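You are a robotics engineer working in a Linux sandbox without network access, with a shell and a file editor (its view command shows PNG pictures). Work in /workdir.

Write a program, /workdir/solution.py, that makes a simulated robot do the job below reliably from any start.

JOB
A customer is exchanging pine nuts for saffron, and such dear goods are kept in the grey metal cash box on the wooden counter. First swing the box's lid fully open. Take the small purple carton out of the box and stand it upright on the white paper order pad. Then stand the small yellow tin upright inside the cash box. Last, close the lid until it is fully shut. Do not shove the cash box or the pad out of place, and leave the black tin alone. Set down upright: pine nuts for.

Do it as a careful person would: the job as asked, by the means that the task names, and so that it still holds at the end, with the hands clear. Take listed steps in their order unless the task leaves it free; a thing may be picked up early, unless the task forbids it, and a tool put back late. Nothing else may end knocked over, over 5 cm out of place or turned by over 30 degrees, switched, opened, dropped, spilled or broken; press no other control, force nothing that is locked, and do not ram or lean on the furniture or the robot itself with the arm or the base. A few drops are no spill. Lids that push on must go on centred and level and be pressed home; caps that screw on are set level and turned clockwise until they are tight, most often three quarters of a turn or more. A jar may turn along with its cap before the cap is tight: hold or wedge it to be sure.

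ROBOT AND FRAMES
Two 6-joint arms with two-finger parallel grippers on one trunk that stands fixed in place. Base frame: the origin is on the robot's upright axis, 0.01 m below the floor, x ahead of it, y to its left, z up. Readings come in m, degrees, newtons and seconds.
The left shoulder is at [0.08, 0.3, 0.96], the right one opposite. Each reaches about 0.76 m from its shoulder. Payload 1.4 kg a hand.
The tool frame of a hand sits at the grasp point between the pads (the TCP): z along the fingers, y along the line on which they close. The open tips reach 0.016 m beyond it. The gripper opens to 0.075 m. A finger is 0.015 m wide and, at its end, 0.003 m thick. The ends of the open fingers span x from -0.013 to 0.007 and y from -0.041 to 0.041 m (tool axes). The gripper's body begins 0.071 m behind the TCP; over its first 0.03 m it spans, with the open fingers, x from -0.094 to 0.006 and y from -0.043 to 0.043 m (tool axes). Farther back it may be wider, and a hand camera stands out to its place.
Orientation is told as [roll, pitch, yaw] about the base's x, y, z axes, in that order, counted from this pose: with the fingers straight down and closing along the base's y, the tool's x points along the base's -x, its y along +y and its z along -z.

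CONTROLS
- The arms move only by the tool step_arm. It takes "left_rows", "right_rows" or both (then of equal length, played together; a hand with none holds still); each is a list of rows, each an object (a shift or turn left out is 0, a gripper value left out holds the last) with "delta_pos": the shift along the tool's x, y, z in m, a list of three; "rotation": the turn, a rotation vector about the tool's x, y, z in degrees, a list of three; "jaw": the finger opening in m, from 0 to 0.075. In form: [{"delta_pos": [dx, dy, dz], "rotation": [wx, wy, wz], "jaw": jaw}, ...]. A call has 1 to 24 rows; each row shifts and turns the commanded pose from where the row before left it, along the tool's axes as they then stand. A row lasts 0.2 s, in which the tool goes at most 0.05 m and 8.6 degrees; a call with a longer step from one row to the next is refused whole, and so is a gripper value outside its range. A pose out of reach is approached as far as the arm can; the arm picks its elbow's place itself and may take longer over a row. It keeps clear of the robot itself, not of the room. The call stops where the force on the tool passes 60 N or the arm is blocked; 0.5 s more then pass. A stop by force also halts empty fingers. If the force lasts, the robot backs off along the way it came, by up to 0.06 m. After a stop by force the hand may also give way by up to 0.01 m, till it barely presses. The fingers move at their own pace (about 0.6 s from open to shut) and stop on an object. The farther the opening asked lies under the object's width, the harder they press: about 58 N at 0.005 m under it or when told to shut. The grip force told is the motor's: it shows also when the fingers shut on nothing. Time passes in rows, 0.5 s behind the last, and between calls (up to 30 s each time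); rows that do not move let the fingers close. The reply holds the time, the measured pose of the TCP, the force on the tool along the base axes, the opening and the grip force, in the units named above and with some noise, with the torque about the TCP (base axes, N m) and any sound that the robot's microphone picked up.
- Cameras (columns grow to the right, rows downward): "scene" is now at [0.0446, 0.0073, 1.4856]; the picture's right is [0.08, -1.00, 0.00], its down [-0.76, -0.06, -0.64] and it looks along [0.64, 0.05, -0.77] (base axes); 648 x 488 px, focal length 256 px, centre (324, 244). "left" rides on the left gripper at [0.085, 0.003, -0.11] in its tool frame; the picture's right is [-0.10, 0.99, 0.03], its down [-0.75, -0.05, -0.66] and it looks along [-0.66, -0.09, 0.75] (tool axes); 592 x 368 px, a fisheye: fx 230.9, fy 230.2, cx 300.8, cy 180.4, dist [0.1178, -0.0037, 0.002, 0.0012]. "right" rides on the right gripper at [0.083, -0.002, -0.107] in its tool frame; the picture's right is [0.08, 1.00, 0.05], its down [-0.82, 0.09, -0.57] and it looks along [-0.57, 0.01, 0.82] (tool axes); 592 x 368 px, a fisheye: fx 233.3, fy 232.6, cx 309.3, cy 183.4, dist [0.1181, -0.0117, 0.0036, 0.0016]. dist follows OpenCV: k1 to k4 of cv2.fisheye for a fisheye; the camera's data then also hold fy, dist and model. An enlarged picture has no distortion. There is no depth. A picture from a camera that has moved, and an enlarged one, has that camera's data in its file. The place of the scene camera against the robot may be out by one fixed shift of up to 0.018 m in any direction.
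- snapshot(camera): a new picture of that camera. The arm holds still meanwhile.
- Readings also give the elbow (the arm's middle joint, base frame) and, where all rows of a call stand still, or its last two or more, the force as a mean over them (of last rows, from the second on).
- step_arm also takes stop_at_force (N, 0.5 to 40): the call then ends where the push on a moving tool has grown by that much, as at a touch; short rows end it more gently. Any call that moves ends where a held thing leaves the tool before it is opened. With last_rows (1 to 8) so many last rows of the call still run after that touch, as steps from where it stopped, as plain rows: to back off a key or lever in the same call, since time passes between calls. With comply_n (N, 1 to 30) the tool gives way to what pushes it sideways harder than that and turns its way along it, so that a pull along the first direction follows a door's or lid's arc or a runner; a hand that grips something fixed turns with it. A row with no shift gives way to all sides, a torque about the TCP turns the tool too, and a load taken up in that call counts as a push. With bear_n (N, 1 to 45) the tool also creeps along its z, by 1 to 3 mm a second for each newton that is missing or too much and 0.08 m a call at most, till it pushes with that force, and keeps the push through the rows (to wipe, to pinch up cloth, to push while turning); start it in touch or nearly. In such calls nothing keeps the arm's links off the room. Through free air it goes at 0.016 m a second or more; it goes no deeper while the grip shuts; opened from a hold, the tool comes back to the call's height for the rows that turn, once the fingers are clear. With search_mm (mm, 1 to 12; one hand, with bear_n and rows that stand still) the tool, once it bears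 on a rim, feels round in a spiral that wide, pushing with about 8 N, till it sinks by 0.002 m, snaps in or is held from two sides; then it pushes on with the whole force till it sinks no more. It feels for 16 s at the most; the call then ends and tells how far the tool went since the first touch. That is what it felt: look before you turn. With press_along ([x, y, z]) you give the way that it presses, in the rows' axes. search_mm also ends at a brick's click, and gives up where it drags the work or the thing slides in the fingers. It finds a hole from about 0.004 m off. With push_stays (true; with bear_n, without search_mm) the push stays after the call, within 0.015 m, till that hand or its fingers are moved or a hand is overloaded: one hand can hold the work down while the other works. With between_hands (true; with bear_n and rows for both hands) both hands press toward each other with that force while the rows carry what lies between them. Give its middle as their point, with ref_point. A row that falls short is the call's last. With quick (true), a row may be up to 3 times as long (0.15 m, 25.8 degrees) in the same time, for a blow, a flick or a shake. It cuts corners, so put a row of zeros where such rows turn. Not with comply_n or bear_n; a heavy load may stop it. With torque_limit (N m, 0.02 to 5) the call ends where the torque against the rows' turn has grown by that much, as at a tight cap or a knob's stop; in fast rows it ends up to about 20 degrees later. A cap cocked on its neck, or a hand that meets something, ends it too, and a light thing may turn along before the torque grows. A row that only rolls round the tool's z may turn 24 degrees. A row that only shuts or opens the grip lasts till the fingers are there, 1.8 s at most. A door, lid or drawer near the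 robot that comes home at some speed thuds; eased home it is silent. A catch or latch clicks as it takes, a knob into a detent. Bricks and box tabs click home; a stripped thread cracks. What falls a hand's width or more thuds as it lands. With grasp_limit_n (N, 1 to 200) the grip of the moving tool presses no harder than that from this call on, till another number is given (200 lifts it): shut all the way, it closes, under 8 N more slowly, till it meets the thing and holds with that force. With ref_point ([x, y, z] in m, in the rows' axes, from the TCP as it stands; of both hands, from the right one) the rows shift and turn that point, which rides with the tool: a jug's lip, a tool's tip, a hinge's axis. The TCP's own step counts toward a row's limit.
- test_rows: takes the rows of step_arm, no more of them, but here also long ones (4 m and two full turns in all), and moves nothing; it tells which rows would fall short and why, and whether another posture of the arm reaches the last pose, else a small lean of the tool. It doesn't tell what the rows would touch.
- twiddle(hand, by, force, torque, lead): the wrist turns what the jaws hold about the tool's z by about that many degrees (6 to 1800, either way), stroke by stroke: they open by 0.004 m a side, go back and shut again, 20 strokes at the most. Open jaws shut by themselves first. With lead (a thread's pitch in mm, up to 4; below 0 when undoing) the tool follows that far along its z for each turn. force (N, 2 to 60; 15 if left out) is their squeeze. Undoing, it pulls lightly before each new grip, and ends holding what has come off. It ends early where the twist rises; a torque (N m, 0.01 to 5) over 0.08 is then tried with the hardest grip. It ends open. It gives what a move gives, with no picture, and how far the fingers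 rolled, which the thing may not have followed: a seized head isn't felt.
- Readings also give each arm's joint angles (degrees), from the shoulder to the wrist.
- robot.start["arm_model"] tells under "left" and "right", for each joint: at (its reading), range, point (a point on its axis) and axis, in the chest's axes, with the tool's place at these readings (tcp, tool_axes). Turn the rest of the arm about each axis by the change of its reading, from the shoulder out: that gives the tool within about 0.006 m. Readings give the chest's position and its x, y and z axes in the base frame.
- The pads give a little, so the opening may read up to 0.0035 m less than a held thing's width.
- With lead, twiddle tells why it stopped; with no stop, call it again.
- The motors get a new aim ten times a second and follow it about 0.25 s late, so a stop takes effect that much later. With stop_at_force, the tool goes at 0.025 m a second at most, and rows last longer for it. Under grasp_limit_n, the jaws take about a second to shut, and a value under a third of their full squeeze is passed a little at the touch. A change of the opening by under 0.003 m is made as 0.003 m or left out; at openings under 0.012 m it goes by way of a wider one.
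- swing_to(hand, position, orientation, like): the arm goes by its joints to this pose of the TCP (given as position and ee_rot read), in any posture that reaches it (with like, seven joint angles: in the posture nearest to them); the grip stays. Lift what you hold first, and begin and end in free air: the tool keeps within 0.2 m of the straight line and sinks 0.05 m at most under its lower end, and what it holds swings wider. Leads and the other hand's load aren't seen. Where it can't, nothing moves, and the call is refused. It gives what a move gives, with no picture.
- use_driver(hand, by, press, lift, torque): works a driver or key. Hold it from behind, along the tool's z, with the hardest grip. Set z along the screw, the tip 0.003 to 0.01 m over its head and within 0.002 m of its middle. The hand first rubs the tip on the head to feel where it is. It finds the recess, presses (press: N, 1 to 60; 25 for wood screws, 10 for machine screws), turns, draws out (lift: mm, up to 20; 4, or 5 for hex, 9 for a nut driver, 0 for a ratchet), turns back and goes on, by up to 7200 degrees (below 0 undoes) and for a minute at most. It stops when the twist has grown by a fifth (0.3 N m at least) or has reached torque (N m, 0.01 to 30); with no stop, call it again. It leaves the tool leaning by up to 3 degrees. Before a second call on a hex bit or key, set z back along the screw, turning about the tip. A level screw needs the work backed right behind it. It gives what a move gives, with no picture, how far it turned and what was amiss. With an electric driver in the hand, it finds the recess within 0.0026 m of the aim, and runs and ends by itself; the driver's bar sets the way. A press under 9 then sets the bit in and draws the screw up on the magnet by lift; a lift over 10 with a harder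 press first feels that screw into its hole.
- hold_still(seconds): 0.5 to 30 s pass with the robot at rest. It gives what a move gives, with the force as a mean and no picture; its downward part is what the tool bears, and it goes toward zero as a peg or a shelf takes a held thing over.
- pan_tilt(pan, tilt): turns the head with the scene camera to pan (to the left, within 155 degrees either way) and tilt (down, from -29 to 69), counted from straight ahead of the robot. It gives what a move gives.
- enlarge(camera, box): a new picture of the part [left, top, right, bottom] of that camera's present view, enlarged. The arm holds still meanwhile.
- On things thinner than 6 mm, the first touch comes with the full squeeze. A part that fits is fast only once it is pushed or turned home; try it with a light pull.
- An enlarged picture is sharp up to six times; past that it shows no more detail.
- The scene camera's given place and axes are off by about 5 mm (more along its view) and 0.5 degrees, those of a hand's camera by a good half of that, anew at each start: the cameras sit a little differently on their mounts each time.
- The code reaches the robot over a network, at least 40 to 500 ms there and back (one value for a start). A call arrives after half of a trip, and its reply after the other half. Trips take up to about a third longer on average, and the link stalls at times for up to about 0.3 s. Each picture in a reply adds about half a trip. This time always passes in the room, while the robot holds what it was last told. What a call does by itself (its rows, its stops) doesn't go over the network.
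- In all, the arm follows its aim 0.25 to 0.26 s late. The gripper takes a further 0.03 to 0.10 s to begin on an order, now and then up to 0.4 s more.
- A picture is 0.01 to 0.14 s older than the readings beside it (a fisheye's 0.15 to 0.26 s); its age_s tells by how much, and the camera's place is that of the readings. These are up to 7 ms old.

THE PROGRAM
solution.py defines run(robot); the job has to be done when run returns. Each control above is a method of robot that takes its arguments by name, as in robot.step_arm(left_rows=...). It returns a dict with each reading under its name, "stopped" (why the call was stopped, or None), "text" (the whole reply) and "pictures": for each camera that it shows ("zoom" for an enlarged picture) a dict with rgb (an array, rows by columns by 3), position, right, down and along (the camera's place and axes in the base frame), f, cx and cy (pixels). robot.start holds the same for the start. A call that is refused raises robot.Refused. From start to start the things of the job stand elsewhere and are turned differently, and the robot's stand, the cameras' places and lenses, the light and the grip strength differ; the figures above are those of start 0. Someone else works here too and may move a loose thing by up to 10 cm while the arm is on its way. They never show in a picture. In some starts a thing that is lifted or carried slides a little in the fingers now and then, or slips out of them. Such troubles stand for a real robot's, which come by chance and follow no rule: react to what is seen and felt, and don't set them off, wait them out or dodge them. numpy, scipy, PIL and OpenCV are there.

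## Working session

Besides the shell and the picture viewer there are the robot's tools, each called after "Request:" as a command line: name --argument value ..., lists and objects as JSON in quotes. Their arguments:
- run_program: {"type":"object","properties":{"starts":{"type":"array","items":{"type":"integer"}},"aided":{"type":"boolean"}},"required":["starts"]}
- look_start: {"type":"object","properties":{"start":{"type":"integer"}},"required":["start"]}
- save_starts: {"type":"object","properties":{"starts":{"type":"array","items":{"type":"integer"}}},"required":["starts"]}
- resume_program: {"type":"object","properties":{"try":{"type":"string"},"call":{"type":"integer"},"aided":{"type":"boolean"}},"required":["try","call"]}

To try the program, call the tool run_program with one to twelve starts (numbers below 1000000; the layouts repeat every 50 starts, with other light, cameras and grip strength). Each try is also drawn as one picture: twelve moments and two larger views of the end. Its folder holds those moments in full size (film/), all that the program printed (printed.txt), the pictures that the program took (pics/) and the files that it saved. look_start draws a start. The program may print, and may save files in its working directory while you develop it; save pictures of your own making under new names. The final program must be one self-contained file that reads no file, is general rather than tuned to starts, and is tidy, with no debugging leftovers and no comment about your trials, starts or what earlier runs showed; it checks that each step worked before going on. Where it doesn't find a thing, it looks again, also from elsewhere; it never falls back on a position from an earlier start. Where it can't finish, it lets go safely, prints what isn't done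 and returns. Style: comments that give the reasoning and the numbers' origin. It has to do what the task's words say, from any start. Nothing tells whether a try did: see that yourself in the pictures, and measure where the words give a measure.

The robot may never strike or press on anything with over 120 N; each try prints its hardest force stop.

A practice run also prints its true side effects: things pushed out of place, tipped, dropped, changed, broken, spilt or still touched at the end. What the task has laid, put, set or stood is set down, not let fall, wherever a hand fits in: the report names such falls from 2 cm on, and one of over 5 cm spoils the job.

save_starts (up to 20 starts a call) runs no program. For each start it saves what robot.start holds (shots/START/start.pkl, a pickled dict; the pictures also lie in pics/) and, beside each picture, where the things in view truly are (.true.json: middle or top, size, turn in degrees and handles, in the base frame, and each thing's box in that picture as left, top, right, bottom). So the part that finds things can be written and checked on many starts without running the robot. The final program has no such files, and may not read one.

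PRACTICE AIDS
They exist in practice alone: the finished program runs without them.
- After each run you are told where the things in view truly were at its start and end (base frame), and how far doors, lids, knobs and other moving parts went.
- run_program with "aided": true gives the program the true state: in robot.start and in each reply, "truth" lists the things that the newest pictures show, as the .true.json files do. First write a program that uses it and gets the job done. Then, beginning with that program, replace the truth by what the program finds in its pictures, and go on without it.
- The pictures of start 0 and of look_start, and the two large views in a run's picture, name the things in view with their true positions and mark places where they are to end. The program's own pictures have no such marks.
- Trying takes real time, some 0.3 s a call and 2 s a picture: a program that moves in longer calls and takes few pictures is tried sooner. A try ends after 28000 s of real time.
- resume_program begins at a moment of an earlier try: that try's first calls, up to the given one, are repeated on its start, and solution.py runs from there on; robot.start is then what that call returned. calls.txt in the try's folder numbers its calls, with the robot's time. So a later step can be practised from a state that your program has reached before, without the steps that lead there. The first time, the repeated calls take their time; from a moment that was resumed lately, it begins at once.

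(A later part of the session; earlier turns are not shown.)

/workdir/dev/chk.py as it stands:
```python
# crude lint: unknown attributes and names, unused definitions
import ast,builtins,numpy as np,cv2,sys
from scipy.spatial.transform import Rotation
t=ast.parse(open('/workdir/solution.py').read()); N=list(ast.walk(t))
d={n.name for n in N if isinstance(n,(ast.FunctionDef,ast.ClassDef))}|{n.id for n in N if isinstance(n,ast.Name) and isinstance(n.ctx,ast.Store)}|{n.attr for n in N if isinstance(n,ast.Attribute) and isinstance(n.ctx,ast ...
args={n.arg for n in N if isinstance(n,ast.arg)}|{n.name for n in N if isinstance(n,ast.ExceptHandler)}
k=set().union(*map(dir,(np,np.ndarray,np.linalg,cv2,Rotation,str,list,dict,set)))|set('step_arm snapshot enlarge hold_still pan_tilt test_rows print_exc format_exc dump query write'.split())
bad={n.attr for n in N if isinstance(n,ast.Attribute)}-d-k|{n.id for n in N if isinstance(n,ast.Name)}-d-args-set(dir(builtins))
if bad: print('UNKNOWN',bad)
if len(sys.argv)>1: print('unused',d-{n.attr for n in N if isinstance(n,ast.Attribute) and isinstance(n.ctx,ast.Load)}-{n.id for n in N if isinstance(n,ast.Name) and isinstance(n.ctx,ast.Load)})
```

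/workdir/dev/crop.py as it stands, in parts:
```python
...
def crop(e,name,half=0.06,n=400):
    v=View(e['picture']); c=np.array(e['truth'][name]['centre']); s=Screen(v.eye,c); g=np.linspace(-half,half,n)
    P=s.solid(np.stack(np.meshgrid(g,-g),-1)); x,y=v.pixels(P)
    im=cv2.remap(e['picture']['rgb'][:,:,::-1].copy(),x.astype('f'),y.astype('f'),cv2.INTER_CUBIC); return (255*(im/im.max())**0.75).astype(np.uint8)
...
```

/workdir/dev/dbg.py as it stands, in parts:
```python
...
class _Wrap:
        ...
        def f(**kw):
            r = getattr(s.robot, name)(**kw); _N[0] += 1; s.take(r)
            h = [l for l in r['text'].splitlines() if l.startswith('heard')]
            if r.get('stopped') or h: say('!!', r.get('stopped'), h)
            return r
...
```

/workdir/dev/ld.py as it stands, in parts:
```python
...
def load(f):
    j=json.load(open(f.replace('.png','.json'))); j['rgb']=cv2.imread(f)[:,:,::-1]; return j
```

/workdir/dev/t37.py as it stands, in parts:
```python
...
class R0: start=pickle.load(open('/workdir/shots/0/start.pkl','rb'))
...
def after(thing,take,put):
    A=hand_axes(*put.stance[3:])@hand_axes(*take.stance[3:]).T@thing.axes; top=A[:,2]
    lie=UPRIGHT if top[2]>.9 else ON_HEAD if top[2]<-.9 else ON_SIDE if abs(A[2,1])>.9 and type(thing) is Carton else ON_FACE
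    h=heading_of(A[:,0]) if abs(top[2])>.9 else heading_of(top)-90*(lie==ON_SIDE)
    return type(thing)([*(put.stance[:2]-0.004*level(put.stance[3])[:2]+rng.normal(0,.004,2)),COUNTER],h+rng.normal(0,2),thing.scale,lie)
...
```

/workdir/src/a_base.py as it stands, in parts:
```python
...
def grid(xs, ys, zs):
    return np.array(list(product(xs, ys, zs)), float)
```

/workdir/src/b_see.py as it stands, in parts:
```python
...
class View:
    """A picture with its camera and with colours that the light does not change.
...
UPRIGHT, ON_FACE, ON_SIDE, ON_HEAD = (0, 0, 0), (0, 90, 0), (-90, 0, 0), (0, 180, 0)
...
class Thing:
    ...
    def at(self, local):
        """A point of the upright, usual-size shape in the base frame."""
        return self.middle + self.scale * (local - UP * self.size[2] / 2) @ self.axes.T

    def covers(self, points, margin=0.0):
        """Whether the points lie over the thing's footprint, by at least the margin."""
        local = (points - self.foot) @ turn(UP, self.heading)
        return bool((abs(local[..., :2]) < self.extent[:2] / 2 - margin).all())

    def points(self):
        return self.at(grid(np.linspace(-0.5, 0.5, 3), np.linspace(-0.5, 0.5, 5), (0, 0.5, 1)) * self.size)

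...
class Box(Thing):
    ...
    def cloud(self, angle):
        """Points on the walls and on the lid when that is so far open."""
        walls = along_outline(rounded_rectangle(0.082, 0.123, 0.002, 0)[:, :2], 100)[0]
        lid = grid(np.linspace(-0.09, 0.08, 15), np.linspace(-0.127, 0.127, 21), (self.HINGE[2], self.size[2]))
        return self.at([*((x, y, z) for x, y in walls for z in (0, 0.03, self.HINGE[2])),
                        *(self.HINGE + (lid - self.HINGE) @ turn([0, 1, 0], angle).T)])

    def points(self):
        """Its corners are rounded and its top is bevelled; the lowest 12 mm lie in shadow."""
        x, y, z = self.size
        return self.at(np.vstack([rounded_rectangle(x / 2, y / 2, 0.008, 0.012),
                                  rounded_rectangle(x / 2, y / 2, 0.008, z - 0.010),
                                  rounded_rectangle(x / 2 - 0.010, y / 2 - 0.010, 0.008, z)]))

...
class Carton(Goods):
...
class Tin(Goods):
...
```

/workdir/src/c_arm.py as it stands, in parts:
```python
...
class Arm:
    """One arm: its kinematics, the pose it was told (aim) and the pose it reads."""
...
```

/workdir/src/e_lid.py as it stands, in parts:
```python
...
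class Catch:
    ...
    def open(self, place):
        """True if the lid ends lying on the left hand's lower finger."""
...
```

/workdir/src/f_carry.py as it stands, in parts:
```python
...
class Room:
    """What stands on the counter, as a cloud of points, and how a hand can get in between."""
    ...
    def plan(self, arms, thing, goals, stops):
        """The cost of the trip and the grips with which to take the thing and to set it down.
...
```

```bash
cd /workdir/dev && cat > t55.py <<'EOF'
from t37 import *
import t37,os
def scene2(r):
    o=pickle.load(open(r+'/out.pkl','rb')); f=sorted(glob.glob(r+'/pics/*_scene.json'))[1]; j=json.load(open(f)); j=j.get('camera',j) if isinstance(j.get('camera'),dict) else j
    v=View({**j,'rgb':cv2.imread(f[:-4]+'png')[:,:,::-1]}); F={}
    for e in o[::-1]:
        if e['tag'] in('order pad','cash box','yellow tin'): F[e['thing'][0]]=globals()[e['thing'][0]](*e['thing'][1:])
    return v,F['Box'],F['Pad'],F['Tin'],np.array(o[0]['truth']['pepper tin']['centre'])
def legs(v,box,pad,tin,thing,other,goals,ok,own):
    out=[]; arms=[Arm(R0,'left'),Arm(R0,'right')]
    for _ in range(6):
        if thing.lie==UPRIGHT and ok(thing): break
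        room=Room(v,box,[box.cloud(105),other.points()],[pad.points(),thing.points(),tin.points()])
        spots=[s for s in room.free_spots if np.linalg.norm(s-thing.foot)>0.085]
        if own: spots+=[thing.foot]
        c,take,put=room.plan(arms,thing,goals,[*spots,*box.at(grid((-0.01, -0.03), (-0.04, -0.065), [0.004]))])
        if take is None or take.cost+put.cost>150: out.append('FAIL'); break
        thing=after(thing,take,put); out.append(f"{take.arm.side[0]}{take.cost+put.cost:.0f}{'e' if take.width>.055 else ''}")
    return ' '.join(out)
def one(r):
    v,box,pad,tin,black=scene2(r); H=box.at(grid((-0.005,-0.025),(0,-0.03,-0.06),[0.004])),lambda t:box.covers(t.foot,.015)
    g=np.random.default_rng(int(r[-2:])); out=[]; other=Carton(pad.foot,0)
    for _ in range(2):
        while 1:
            t=Tin(tin.foot+[*g.normal(0,.04,2),0],g.uniform(-180,180),1,ON_FACE)
            if not any(box.covers(p,-0.002) or pad.covers(p) for p in t.points()) and np.linalg.norm((t.foot-black)[:2])>0.055 and t.foot[0]>black[0]-0.01: break
        out.append(f"{r[-2:]} ({t.foot[0]*100:.0f},{t.foot[1]*100:.0f}) h{t.heading:.0f}: "+'  ||  '.join(legs(v,box,pad,tin,t,other,*H,own) for own in eval(sys.argv[2])))
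    return '\n'.join(out)
if __name__=='__main__':
    from multiprocessing import Pool
    for l in Pool(2).imap(one,sorted(glob.glob('/workdir/runs/'+sys.argv[1]+'*'))): print(l,flush=True)
EOF
OMP_NUM_THREADS=1 timeout 560 python t55.py 115 0,1
```

```text
22 (50,-9) h-141: r6 r35 r28  ||  r40 r29
22 (48,-16) h81: r20e r39 r28  ||  r18e r39 r28
23 (42,-14) h-134: r56 r7  ||  r56 r10
23 (39,-10) h159: r45  ||  r45
25 (43,-22) h-102: r20 r24  ||  r20 r24
25 (46,-17) h104: r19e r24  ||  r19e r24
26 (50,-7) h17: l68 r53 l15  ||  l68 r54 l12
26 (48,-12) h-57: r28e r64 l21  ||  r28e r60 l21
27 (36,-14) h-74: r67  ||  r67
27 (37,-23) h53: r50e r28  ||  r50e r29
28 (41,-8) h-61: r33e r69 l25  ||  r33e r51 r17
28 (43,-14) h12: l50e r20e r23  ||  l50e r21e r25
29 (49,3) h7: r64e r45 r14 l20  ||  r64e r43 r16 l19
29 (50,3) h-173: r74 l28  ||  r74 l27
```

```bash
cd /workdir && pgrep -fa 't55.py' | head -3; diff -rq src old/src_114 && echo same-as-114; grep -n 'LEGS\|stops = ' src/g_job.py; cat dev/final.sh
```

```text
same-as-114
4:LEGS = 12                   # for one thing: standing it up takes three at most, and it may slip or be moved again
39:        for _ in range(LEGS):
50:            stops = [*room.free_spots, *(floor if self.lid_is_up else [])]
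cd /workdir; cat src/[a-z]_*.py | grep -vE '^\s*(say|say_lie|note)\(|: say\(' > solution.py; python dev/chk.py x
awk 'length>120{print FILENAME": "FNR": "length}' solution.py; grep -nE 'say|note\(|print' solution.py; wc -l solution.py
```

```bash
cd /workdir && for s in 222 223 229; do echo == $s; grep -E ' plan |gripped|!! st|released' runs/115_start$s/log.txt | sed 's/|| lid [-0-9.]* box [-0-9,]* y[-0-9]* t0//; s/  */ /g; s/: the held.*one \[\]//' | cut -c1-125; done
```

```text
== 222
#20 plan 31.76 ('right', 0.0458) [42.6 -6.8 93.7 30. 25. ] [ 51.2 -18.9 93.7 15. 25. ] 
#28 plan 25.65 ('right', 0.0457) [42.4 -1.4 93.7 30. 25. ] [47.4 -7.9 93.7 60. 25. ] 
#50 gripped 0.0437 0.0457 
#75 released tin [0.487, -0.081, 0.927] t0 y72
#233 plan 33.03 ('right', 0.0654) [53.7 8.5 93.7 11.4 55. ] [ 64.4 -24.3 94.5 0. 55. ] 
#322 plan 55.82 ('right', 0.0632) [53. 7.6 93.5 -0.9 55. ] [ 64.4 -24.3 94.3 0. 55. ] 
#342 gripped 0.0679 0.0632 carton [0.539, 0.07, 0.933] t0 y88
#343 !! stopped in row 14 (right hand) carton [0.531, 0.075, 0.92] t90 y101
#350 plan 89.6 ('left', 0.0662) [51.1 7.3 92.4 11.7 45. ] [ 43.9 2.8 93.8 -150. -45. ] 
#374 gripped 0.0677 0.0662 carton [0.53, 0.077, 0.92] t90 y102
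#406 released carton [0.477, 0.031, 0.929] t0 y-62
#414 plan 53.94 ('right', 0.0647) [44.9 2.9 94.5 27.8 50. ] [ 62.8 -24. 95.2 -15. 50. ] 
#440 gripped 0.0674 0.0647 carton [0.474, 0.036, 0.929] t0 y-62
#465 released carton [0.661, -0.246, 0.937] t0 y-105
#475 plan 22.12 ('left', 0.0455) [ 47.5 -8.1 93.7 -30. 45. ] [54.6 8.7 94. 0. 45. ] 
#497 gripped 0.0437 0.0455 tin [0.487, -0.078, 0.927] t0 y73
#523 released tin [0.562, 0.08, 0.931] t0 y100
== 223
#20 plan 32.17 ('right', 0.0476) [ 40.3 -14.9 94. 15. 25. ] [ 47.6 -29.8 94. 0. 25. ] 
#31 plan 28.23 ('right', 0.0476) [ 41.4 -20.8 94. 15. 25. ] [ 47.6 -29.8 94. 0. 25. ] 
#54 gripped 0.046 0.0476 tin [0.415, -0.213, 0.923] t0 y101
#79 released tin [0.479, -0.299, 0.923] t0 y79
#229 plan 19.6 ('right', 0.0634) [54. -3.1 93.6 -3.9 40. ] [ 60.1 -26.4 94.3 -15. 40. ] 
#250 gripped 0.064 0.0634 carton [0.537, -0.032, 0.926] t1 y86
#251 !! stopped in row 9 (right hand) carton [0.535, -0.027, 0.914] t90 y83
#257 plan 67.36 ('right', 0.0637) [52.8 -2.7 92.4 -6.5 45. ] [ 43.9 -22.9 93.6 135. -45. ] 
#280 gripped 0.064 0.0637 carton [0.535, -0.028, 0.914] t90 y83
#312 released carton [0.458, -0.231, 0.922] t0 y-135
#320 plan 31.95 ('right', 0.033) [ 45.5 -22.7 93.5 46. 40. ] [ 60.1 -26.4 94.2 -15. 40. ] 
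#365 gripped 0.0342 0.033 carton [0.458, -0.235, 0.922] t0 y-136
#366 !! stopped in row 10 (right hand) carton [0.456, -0.232, 0.922] t0 y-138
#372 plan 21.27 ('right', 0.0331) [ 45.5 -22.6 93.5 42.3 32. ] [ 58.2 -26.5 94.2 -0. 32. ] 
#397 gripped 0.0344 0.0331 carton [0.457, -0.233, 0.922] t0 y-138
#421 released carton [0.585, -0.27, 0.93] t0 y-180
#431 plan 6.566 ('right', 0.047) [ 48.4 -29.8 93.9 -0. 40. ] [55. -2.9 94.3 15. 40. ] 
#454 gripped 0.046 0.047 tin [0.485, -0.301, 0.923] t0 y77
#478 released tin [0.555, -0.037, 0.927] t0 y89
== 229
#20 plan 37.64 ('right', 0.0464) [51.4 2.9 93.8 15. 40. ] [ 58.4 -15.3 93.8 15. 40. ] 
#41 gripped 0.0462 0.0464 
#68 released 
#219 plan 91.3 ('left', 0.0618) [64.8 10.8 93.4 8.3 55. ] [ 54.6 -4.9 93.4 -60. 55. ] 
#239 gripped 0.0628 0.0618 carton [0.644, 0.099, 0.934] t0 y99
#268 released 
#276 plan 28.51 ('right', 0.0319) [55.2 -4.3 93.3 29.6 55. ] [ 68.1 -19.9 94. 0. 55. ] 
#300 gripped 0.0328 0.0319 carton [0.551, -0.058, 0.93] t1 y30
#320 released carton [0.558, -0.055, 0.93] t0 y29
#327 plan 28.8 ('right', 0.0319) [56. -4.1 93.3 28.8 55. ] [ 68.1 -19.9 94. 0. 55. ] 
#353 gripped 0.0328 0.0319 
#378 released carton [0.682, -0.211, 0.938] t0 y0
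#388 plan 49.83 ('right', 0.046) [ 58.5 -15. 93.8 0. 55. ] [64.4 4.7 94.2 30. 55. ] 
#412 gripped 0.0456 0.046 tin [0.584, -0.165, 0.932] t1 y42
#413 !! stopped in row 13 (right hand) tin [0.564, -0.122, 0.925] t90 y25
#419 plan 79.76 ('right', 0.059) [ 56.2 -10. 92.4 25.8 32. ] [ 54.3 -18.1 92.4 30. 25. ] 
#440 gripped 0 0.059 
#448 plan 88.14 ('right', 0.0591) [ 52.1 -11.9 92.4 25.6 25. ] [ 57.9 -21.7 92.4 30. 32. ] 
#485 gripped 0.0604 0.0591 tin [0.522, -0.135, 0.924] t90 y27
#510 released tin [0.608, -0.217, 0.925] t90 y30
#517 plan 133.2 ('right', 0.0584) [ 59.5 -19.9 92.4 29.1 40. ] [ 52.7 -16. 92.4 45. 40. ] 
#585 gripped 0.0608 0.0584 tin [0.61, -0.215, 0.924] t90 y43
#615 released tin [0.544, -0.166, 0.925] t90 y41
#622 plan 37.21 ('right', 0.0458) [ 54.1 -14.9 92.4 130.8 -45. ] [ 62. -11.7 93.7 15. 45. ] 
#647 gripped 0.0452 0.0458 tin [0.543, -0.167, 0.924] t90 y41
#676 released tin [0.629, -0.128, 0.932] t0 y-61
#683 plan 52.97 ('right', 0.046) [ 62.9 -11.3 93.7 15. 55. ] [64.4 4.7 94.2 30. 55. ] 
#707 gripped 0.0454 0.046 tin [0.629, -0.129, 0.932] t0 y-60
#732 released tin [0.648, 0.034, 0.936] t0 y-48
```

```bash
cd /workdir && sh dev/final.sh && wc solution.py && grep -n "say(\|note(\|truth" solution.py | head
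```

```text
UNKNOWN {'swing_to', 'Refused'}
unused {'run', '_'}
203:    least_score = 0.4       # a perfect match scores 1; print and partial cover take from that
226:        """Whether the points lie over the thing's footprint, by at least the margin."""
362:    """A thing that is carried, and so may slip and fall over. A band of print round its sides tells its top."""
364:    least_score = 0.25      # much of them is print
378:        """1 if the print shows where it should, -1 if at the other end, 0 if at neither or at both."""
388:        """Fit it in each way that it may lie. It is upright unless outline and print clearly speak against that."""
1661:            print(f"Not done: {', '.join(name for name, _ in steps[number:])} ({trouble}).")
1663:    print("Done.")
1663 solution.py
 1663 10312 83542 solution.py
```

Request:
run_program --starts '[2003,2021]'

```text
start 2003: the program ran to its end; ended at 462 s after 318 calls; force stops 0; side effects: none; picture: runs/116_start2003/film.png
truly, at the start (base frame, m): cash box lid middle [0.505, 0.123, 0.969], turned to -0.0 degrees (shut 0.0, open 105.0); saffron carton middle [0.488, 0.122, 0.928], turned 91.0 degrees; order pad middle [0.597, -0.168, 0.899], turned -45.0 degrees; pine nut tin middle [0.432, -0.118, 0.924], turned 15.0 degrees; pepper tin middle [0.387, -0.269, 0.924], turned 87.0 degrees; cash box middle [0.507, 0.123, 0.921], turned -89.0 degrees; cash register drawer middle [0.627, -0.498, 0.93], slid to 0.0 (shut 0.0, open 0.24); cash register void key middle [0.615, -0.348, 1.064], slid to -0.0 (shut 0.0, open 0.004); cash register drawer release key middle [0.616, -0.4, 1.064], slid to -0.0 (shut 0.0, open 0.004); cash register total key middle [0.619, -0.504, 1.064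], slid to -0.0 (shut 0.0, open 0.004); cash register bag key middle [0.665, -0.347, 1.064], slid to -0.0 (shut 0.0, open 0.004); cash register juice key middle [0.666, -0.399, 1.064], slid to -0.0 (shut 0.0, open 0.004); cash register chestnuts key middle [0.667, -0.451, 1.064], slid to -0.0 (shut 0.0, open 0.004); cash register parsley key middle [0.669, -0.502, 1.064], slid to -0.0 (shut 0.0, open 0.004)
truly, at the end (base frame, m): cash box lid middle [0.51, 0.117, 0.969], turned to -0.0 degrees (shut 0.0, open 105.0); saffron carton middle [0.593, -0.163, 0.933], turned 19.0 degrees; order pad middle [0.597, -0.168, 0.899], turned -45.0 degrees; pine nut tin middle [0.521, 0.122, 0.928], turned 59.0 degrees; cash box top [0.512, 0.117, 0.899], turned -90.0 degrees; pepper tin middle [0.387, -0.269, 0.924], turned 87.0 degrees; cash register drawer release key middle [0.616, -0.4, 1.064], slid to -0.0 (shut 0.0, open 0.004); cash register void key middle [0.615, -0.348, 1.064], slid to -0.0 (shut 0.0, open 0.004); cash register total key middle [0.619, -0.504, 1.064], slid to -0.0 (shut 0.0, open 0.004); cash register juice key middle [0.666, -0.399, 1.064], slid to -0.0 (shut 0.0, open 0.004); cash register chestnuts key middle [0.667, -0.451, 1.064], slid to -0.0 (shut 0.0, open 0.004); cash register bag key middle [0.665, -0.347, 1.064], slid to -0.0 (shut 0.0, open 0.004); cash register parsley key middle [0.669, -0.502, 1.064], slid to -0.0 (shut 0.0, open 0.004); cash register drawer middle [0.627, -0.498, 0.93], slid to 0.0 (shut 0.0, open 0.24); cash register wine key middle [0.716, -0.397, 1.064], slid to -0.0 (shut 0.0, open 0.004); cash register oil key middle [0.717, -0.449, 1.064], slid to -0.0 (shut 0.0, open 0.004)
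truly, parts that move: cash box lid turns from 0 (shut) to 105 (open) degrees: -0 at the start, -0 to 105 on the way, -0 at the end; cash register drawer slides from 0 (shut) to 240 (open) mm: 0 at the start, 0 to 0 on the way, 0 at the end; cash register void key slides from 0 (shut) to 4 (open) mm: -0 at the start, -0 to -0 on the way, -0 at the end; cash register drawer release key slides from 0 (shut) to 4 (open) mm: -0 at the start, -0 to -0 on the way, -0 at the end; cash register total key slides from 0 (shut) to 4 (open) mm: -0 at the start, -0 to -0 on the way, -0 at the end; cash register bag key slides from 0 (shut) to 4 (open) mm: -0 at the start, -0 to -0 on the way, -0 at the end; cash register juice key slides from 0 (shut) to 4 (open) mm: -0 at the start, -0 to -0 on the way, -0 at the end; cash register chestnuts key slides from 0 (shut) to 4 (open) mm: -0 at the start, -0 to -0 on the way, -0 at the end
Done.

start 2021: the program ran to its end; ended at 494 s after 388 calls; force stops 0; side effects: none; picture: runs/116_start2021/film.png
truly, at the start (base frame, m): cash box lid middle [0.597, 0.096, 0.967], turned to -0.0 degrees (shut 0.0, open 105.0); saffron carton middle [0.579, 0.096, 0.926], turned 91.0 degrees; order pad middle [0.656, -0.136, 0.896], turned -22.0 degrees; pine nut tin middle [0.464, 0.016, 0.921], turned 107.0 degrees; pepper tin middle [0.467, -0.293, 0.921], turned 41.0 degrees; cash box middle [0.599, 0.096, 0.918], turned -89.0 degrees; cash register void key middle [0.697, -0.336, 1.06], slid to -0.0 (shut 0.0, open 0.004); cash register drawer release key middle [0.698, -0.388, 1.06], slid to -0.0 (shut 0.0, open 0.004); cash register drawer middle [0.709, -0.486, 0.926], slid to 0.0 (shut 0.0, open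 0.24)
truly, at the end (base frame, m): cash box lid middle [0.598, 0.094, 0.967], turned to -0.0 degrees (shut 0.0, open 105.0); saffron carton middle [0.663, -0.135, 0.93], turned 76.0 degrees; order pad middle [0.656, -0.136, 0.896], turned -22.0 degrees; pine nut tin middle [0.593, 0.067, 0.925], turned 132.0 degrees; pepper tin middle [0.467, -0.293, 0.921], turned 41.0 degrees; cash register drawer release key middle [0.698, -0.388, 1.06], slid to -0.0 (shut 0.0, open 0.004); cash register total key middle [0.7, -0.492, 1.06], slid to -0.0 (shut 0.0, open 0.004); cash register void key middle [0.697, -0.336, 1.06], slid to -0.0 (shut 0.0, open 0.004)
truly, parts that move: cash box lid turns from 0 (shut) to 105 (open) degrees: -0 at the start, -0 to 105 on the way, -0 at the end; cash register void key slides from 0 (shut) to 4 (open) mm: -0 at the start, -0 to -0 on the way, -0 at the end; cash register drawer release key slides from 0 (shut) to 4 (open) mm: -0 at the start, -0 to -0 on the way, -0 at the end; cash register drawer slides from 0 (shut) to 240 (open) mm: 0 at the start, 0 to 0 on the way, 0 at the end; cash register total key slides from 0 (shut) to 4 (open) mm: -0 at the start, -0 to -0 on the way, -0 at the end; cash register bag key slides from 0 (shut) to 4 (open) mm: -0 at the start, -0 to -0 on the way, -0 at the end; cash register juice key slides from 0 (shut) to 4 (open) mm: -0 at the start, -0 to -0 on the way, -0 at the end; cash register granita key slides from 0 (shut) to 4 (open) mm: -0 at the start, -0 to -0 on the way, -0 at the end
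Done.
```

View /workdir/runs/116_start2021/film.png

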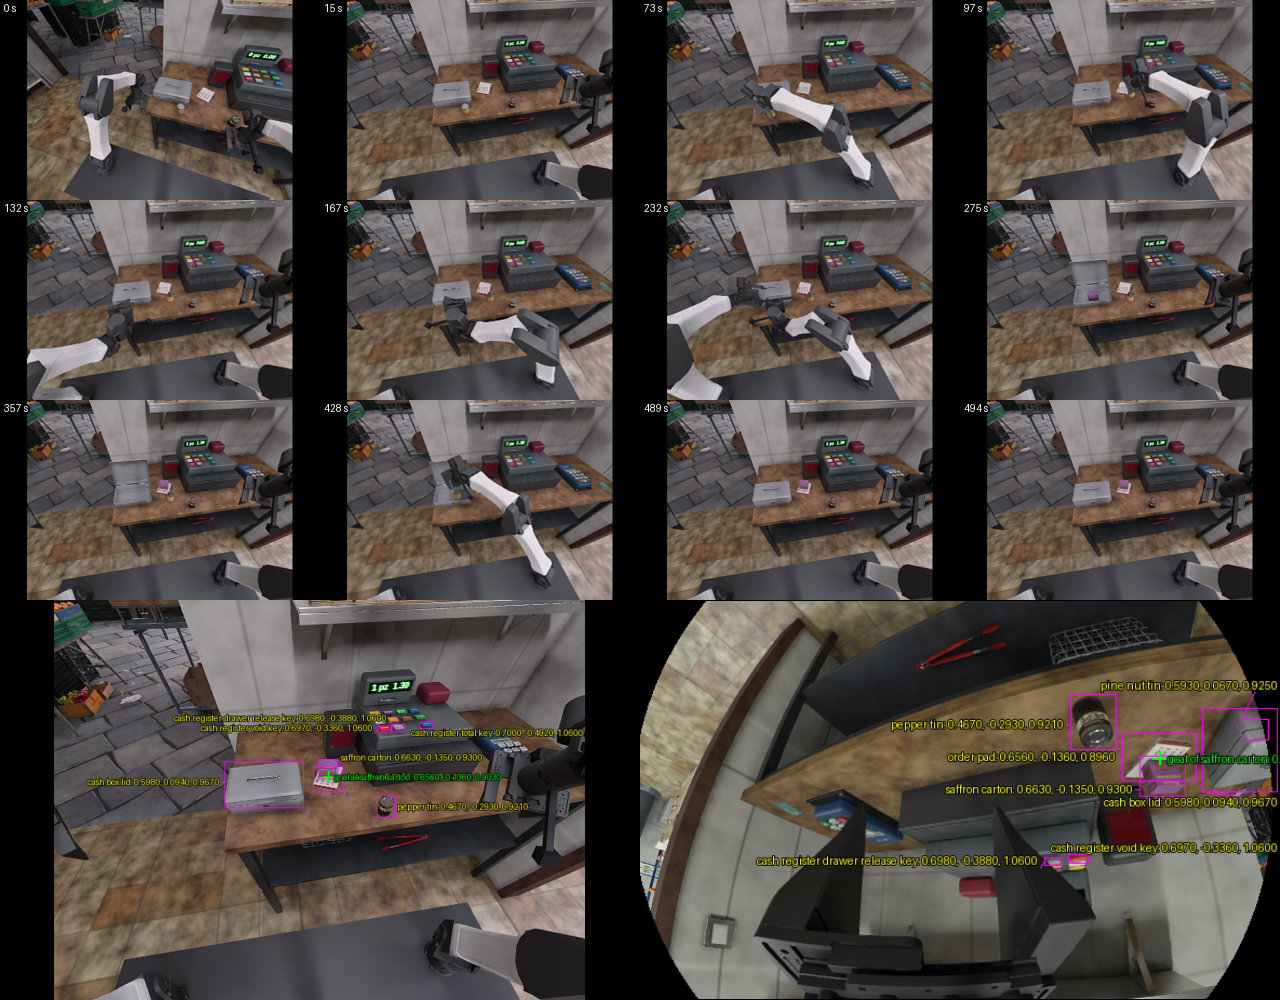

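```bash
cd /workdir && md5sum solution.py && cp solution.py old/solution_116.py && ls runs/116_start2021 && cat runs/116_start2021/printed.txt
```

```text
ea925aeafb559a098109c8141c5d66e1  solution.py
calls.txt
film
film.png
pics
printed.txt
solution.py
Done.
```

```bash
cd /workdir && ls runs/116_start2021/film runs/116_start2021/pics | head -120; python - <<'E'
from PIL import Image
import glob
fs=sorted(glob.glob('runs/116_start2021/film/*.png'))+sorted(glob.glob('runs/116_start2021/film/*.jpg'))
print([(f,Image.open(f).size) for f in fs])
E
```

```text
runs/116_start2021/film:
00_0s.png
01_15s.png
02_73s.png
03_97s.png
04_132s.png
05_167s.png
06_232s.png
07_275s.png
08_357s.png
09_428s.png
10_489s.png
11_494s.png

runs/116_start2021/pics:
000_left.json
000_left.png
000_right.json
000_right.png
000_scene.json
000_scene.png
009_scene.json
009_scene.png
010_zoom.json
010_zoom.png
012_scene.json
012_scene.png
013_zoom.json
013_zoom.png
015_scene.json
015_scene.png
016_zoom.json
016_zoom.png
017_zoom.json
017_zoom.png
020_scene.json
020_scene.png
021_zoom.json
021_zoom.png
025_right.json
025_right.png
028_right.json
028_right.png
033_scene.json
033_scene.png
034_zoom.json
034_zoom.png
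039_right.json
039_right.png
043_right.json
043_right.png
065_right.json
065_right.png
100_scene.json
100_scene.png
101_zoom.json
101_zoom.png
106_left.json
106_left.png
108_zoom.json
108_zoom.png
110_zoom.json
110_zoom.png
112_zoom.json
112_zoom.png
114_zoom.json
114_zoom.png
116_zoom.json
116_zoom.png
118_zoom.json
118_zoom.png
120_zoom.json
120_zoom.png
123_zoom.json
123_zoom.png
125_zoom.json
125_zoom.png
127_zoom.json
127_zoom.png
129_zoom.json
129_zoom.png
131_zoom.json
131_zoom.png
133_zoom.json
133_zoom.png
135_zoom.json
135_zoom.png
137_zoom.json
137_zoom.png
139_zoom.json
139_zoom.png
142_zoom.json
142_zoom.png
144_zoom.json
144_zoom.png
147_left.json
147_left.png
157_right.json
157_right.png
160_right.json
160_right.png
163_zoom.json
163_zoom.png
165_zoom.json
165_zoom.png
167_zoom.json
167_zoom.png
170_zoom.json
170_zoom.png
172_zoom.json
172_zoom.png
174_zoom.json
174_zoom.png
176_zoom.json
176_zoom.png
178_zoom.json
178_zoom.png
180_zoom.json
180_zoom.png
182_zoom.json
[('runs/116_start2021/film/00_0s.png', (640, 400)), ('runs/116_start2021/film/01_15s.png', (640, 400)), ('runs/116_start2021/film/02_73s.png', (640, 400)), ('runs/116_start2021/film/03_97s.png', (640, 400)), ('runs/116_start2021/film/04_132s.png', (640, 400)), ('runs/116_start2021/film/05_167s.png', (640, 400)), ('runs/116_start2021/film/06_232s.png', (640, 400)), ('runs/116_start2021/film/07_275s.png', (640, 400)), ('runs/116_start2021/film/08_357s.png', (640, 400)), ('runs/116_start2021/film/09_428s.png', (640, 400)), ('runs/116_start2021/film/10_489s.png', (640, 400)), ('runs/116_start2021/film/11_494s.png', (640, 400))]
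```

```bash
cd /workdir && python - <<'E'
from PIL import Image, ImageDraw
import glob
fs=sorted(glob.glob('runs/116_start2021/film/*.png'))[1:]
W=Image.new('RGB',(4*320,3*300))
for i,f in enumerate(fs):
    im=Image.open(f).convert('RGB').crop((330,60,458,180)).resize((320,300),Image.LANCZOS)
    ImageDraw.Draw(im).text((3,3),f.split('/')[-1],fill=(255,255,0))
    W.paste(im,((i%4)*320,(i//4)*300))
W.save('/tmp/reg.png')
E
ls runs/116_start2021/pics | grep -v json | grep -v zoom | tr '\n' ' '; head -c 600 runs/116_start2021/calls.txt
```

```text
000_left.png 000_right.png 000_scene.png 009_scene.png 012_scene.png 015_scene.png 020_scene.png 025_right.png 028_right.png 033_scene.png 039_right.png 043_right.png 065_right.png 100_scene.png 106_left.png 147_left.png 157_right.png 160_right.png 259_scene.png 262_scene.png 264_scene.png 271_right.png 274_right.png 292_right.png 295_right.png 325_scene.png 328_scene.png 333_right.png 336_right.png 358_right.png 362_right.png 389_scene.png 392_scene.png 395_scene.png 419_scene.png 421_scene.png 1 2.0 s step_arm
2 3.7 s step_arm
3 4.5 s swing_to
4 6.4 s step_arm
5 8.2 s step_arm
6 8.9 s swing_to
7 10.3 s pan_tilt
8 10.3 s snapshot
9 11.6 s enlarge
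10 12.8 s pan_tilt
11 12.9 s snapshot
12 13.5 s enlarge
13 14.8 s pan_tilt
14 14.8 s snapshot
15 15.5 s enlarge
16 15.8 s enlarge
17 16.0 s test_rows
18 17.0 s pan_tilt
19 17.1 s snapshot
20 17.4 s enlarge
21 32.1 s step_arm
22 33.1 s hold_still
23 33.2 s snapshot
24 35.2 s step_arm
25 36.3 s hold_still
26 36.3 s snapshot
27 41.8 s step_arm
28 42.6 s swing_to
29 43.6 s pan_tilt
30 43.7 s snapshot
31 44.0 s enlarge
32 68.0 s step_arm
33 69.2 
```

View /tmp/reg.png

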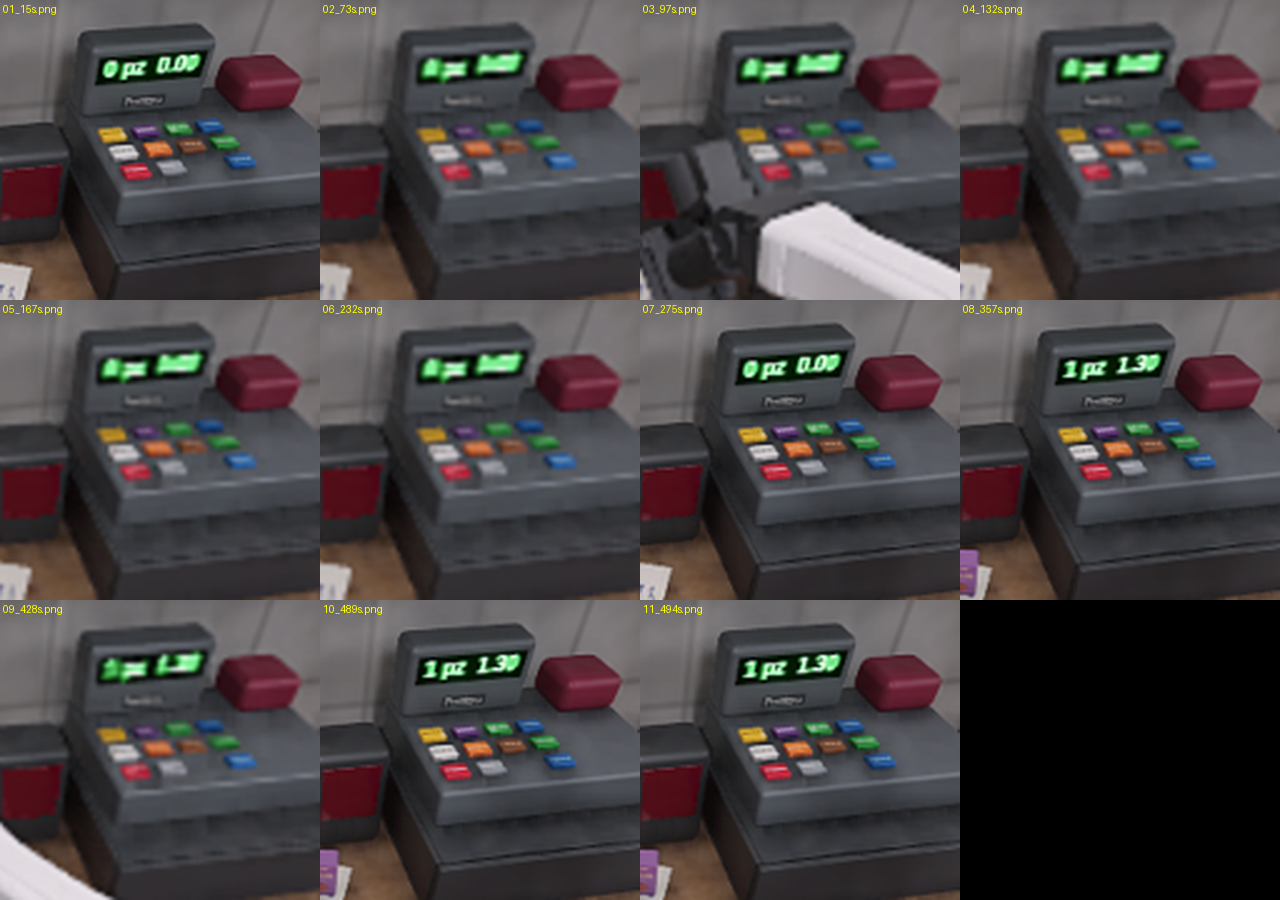

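```bash
cd /workdir; grep -il "beep" runs/*/printed.txt | head -20; grep -ih "beep" runs/*/printed.txt | cut -c1-220 | head; echo ---; grep -n "sound\|heard\|\"text\"" src/*.py | head -20; echo ---; ls runs | tail -40 | tr '\n' ' '; sed -n 236,305p runs/116_start2021/calls.txt | tr '\n' ';'
```

```text
---
src/c_arm.py:52:        self.heard, self.squint, self.was_stopped = "", 0.0, False
src/c_arm.py:64:        self.heard += "".join(line for line in reply["text"].splitlines() if line.startswith("heard"))
src/c_arm.py:265:    return "short" not in next(iter(aims[0])).robot.test_rows(**both_rows(aims))["text"]
src/e_lid.py:262:        say("out", arm.heard)
src/e_lid.py:272:        say("pressed", force, arm.heard)
src/e_lid.py:285:            self.arm.heard = ""
src/e_lid.py:293:            if "click" not in self.arm.heard:
src/e_lid.py:295:        if "click" not in self.arm.heard:
src/e_lid.py:296:            raise Failure("the lid is down, but its catch was not heard to click")
---
110_start202 110_start203 110_start204 110_start206 110_start207 110_start210 110_start211 110_start214 110_start218 110_start219 111_start206 112_start206 112_start207 112_start210 112_start221 112_start256 112_start306 113_start256 114_start116 114_start124 114_start137 114_start206 114_start256 114_start56 114_start59 114_start64 115_start222 115_start223 115_start225 115_start226 115_start227 115_start228 115_start229 115_start230 115_start231 115_start232 115_start234 115_start235 116_start2003 116_start2021 236 275.1 s snapshot;237 276.2 s pan_tilt;238 276.3 s snapshot;239 280.3 s enlarge;240 281.5 s enlarge;241 299.8 s step_arm;242 300.9 s step_arm;243 302.0 s hold_still;244 302.0 s snapshot;245 303.8 s step_arm;246 304.8 s hold_still;247 304.9 s snapshot;248 305.8 s step_arm;249 306.5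 s step_arm;250 307.4 s step_arm;251 308.1 s step_arm;252 308.9 s step_arm;253 309.6 s step_arm;254 310.4 s step_arm;255 311.1 s step_arm;256 311.9 s step_arm;257 312.6 s step_arm;258 313.4 s step_arm;259 314.2 s step_arm;260 315.0 s step_arm;261 316.8 s step_arm;262 320.8 s step_arm;263 321.8 s hold_still;264 321.9 s snapshot;265 326.2 s step_arm;266 327.2 s hold_still;267 327.3 s snapshot;268 330.6 s step_arm;269 331.4 s step_arm;270 332.1 s step_arm;271 332.9 s step_arm;272 333.6 s step_arm;273 334.4 s step_arm;274 335.1 s step_arm;275 335.9 s step_arm;276 336.6 s step_arm;277 337.4 s step_arm;278 338.1 s step_arm;279 338.9 s step_arm;280 339.6 s step_arm;281 340.4 s step_arm;282 341.1 s step_arm;283 341.9 s step_arm;284 342.6 s step_arm;285 343.4 s step_arm;286 344.1 s step_arm;287 344.9 s step_arm;288 345.6 s step_arm;289 346.4 s step_arm;290 347.3 s step_arm;291 350.7 s step_arm;292 355.4 s step_arm;293 356.1 s swing_to;294 357.2 s pan_tilt;295 357.2 s snapshot;296 362.4 s enlarge;297 364.5 s pan_tilt;298 364.5 s snapshot;299 364.9 s enlarge;300 370.7 s enlarge;301 378.1 s step_arm;302 379.2 s hold_still;303 379.2 s snapshot;304 381.1 s step_arm;305 382.1 s hold_still;
```

```bash
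cd /workdir && python - <<'E'
from PIL import Image, ImageDraw
import glob, numpy as np, cv2
ds=sorted([d for d in glob.glob('runs/1[01][0-9]_start*') if int(d.split('/')[1].split('_')[0]) in (101,113,114,115,116)])
print(len(ds))
tiles=[]
for d in ds:
    fs=sorted(glob.glob(d+'/film/*.png'))
    if not fs: continue
    a=np.array(Image.open(fs[-1]).convert('RGB')).astype(int)
    m=((a[...,1]>170)&(a[...,1]-a[...,0]>50)&(a[...,1]-a[...,2]>40)).astype(np.float32)
    s=cv2.boxFilter(m,-1,(41,11))
    y,x=np.unravel_index(s.argmax(),s.shape)
    im=Image.fromarray(a.astype(np.uint8)).crop((x-36,y-16,x+36,y+16)).resize((216,96),Image.LANCZOS)
    ImageDraw.Draw(im).text((3,3),d.split('/')[1],fill=(255,255,0))
    tiles.append(im)
n=6
W=Image.new('RGB',(n*216,((len(tiles)+n-1)//n)*96))
for i,t in enumerate(tiles): W.paste(t,((i%n)*216,(i//n)*96))
W.save('/tmp/reg2.png')
E
```

```text
35
```

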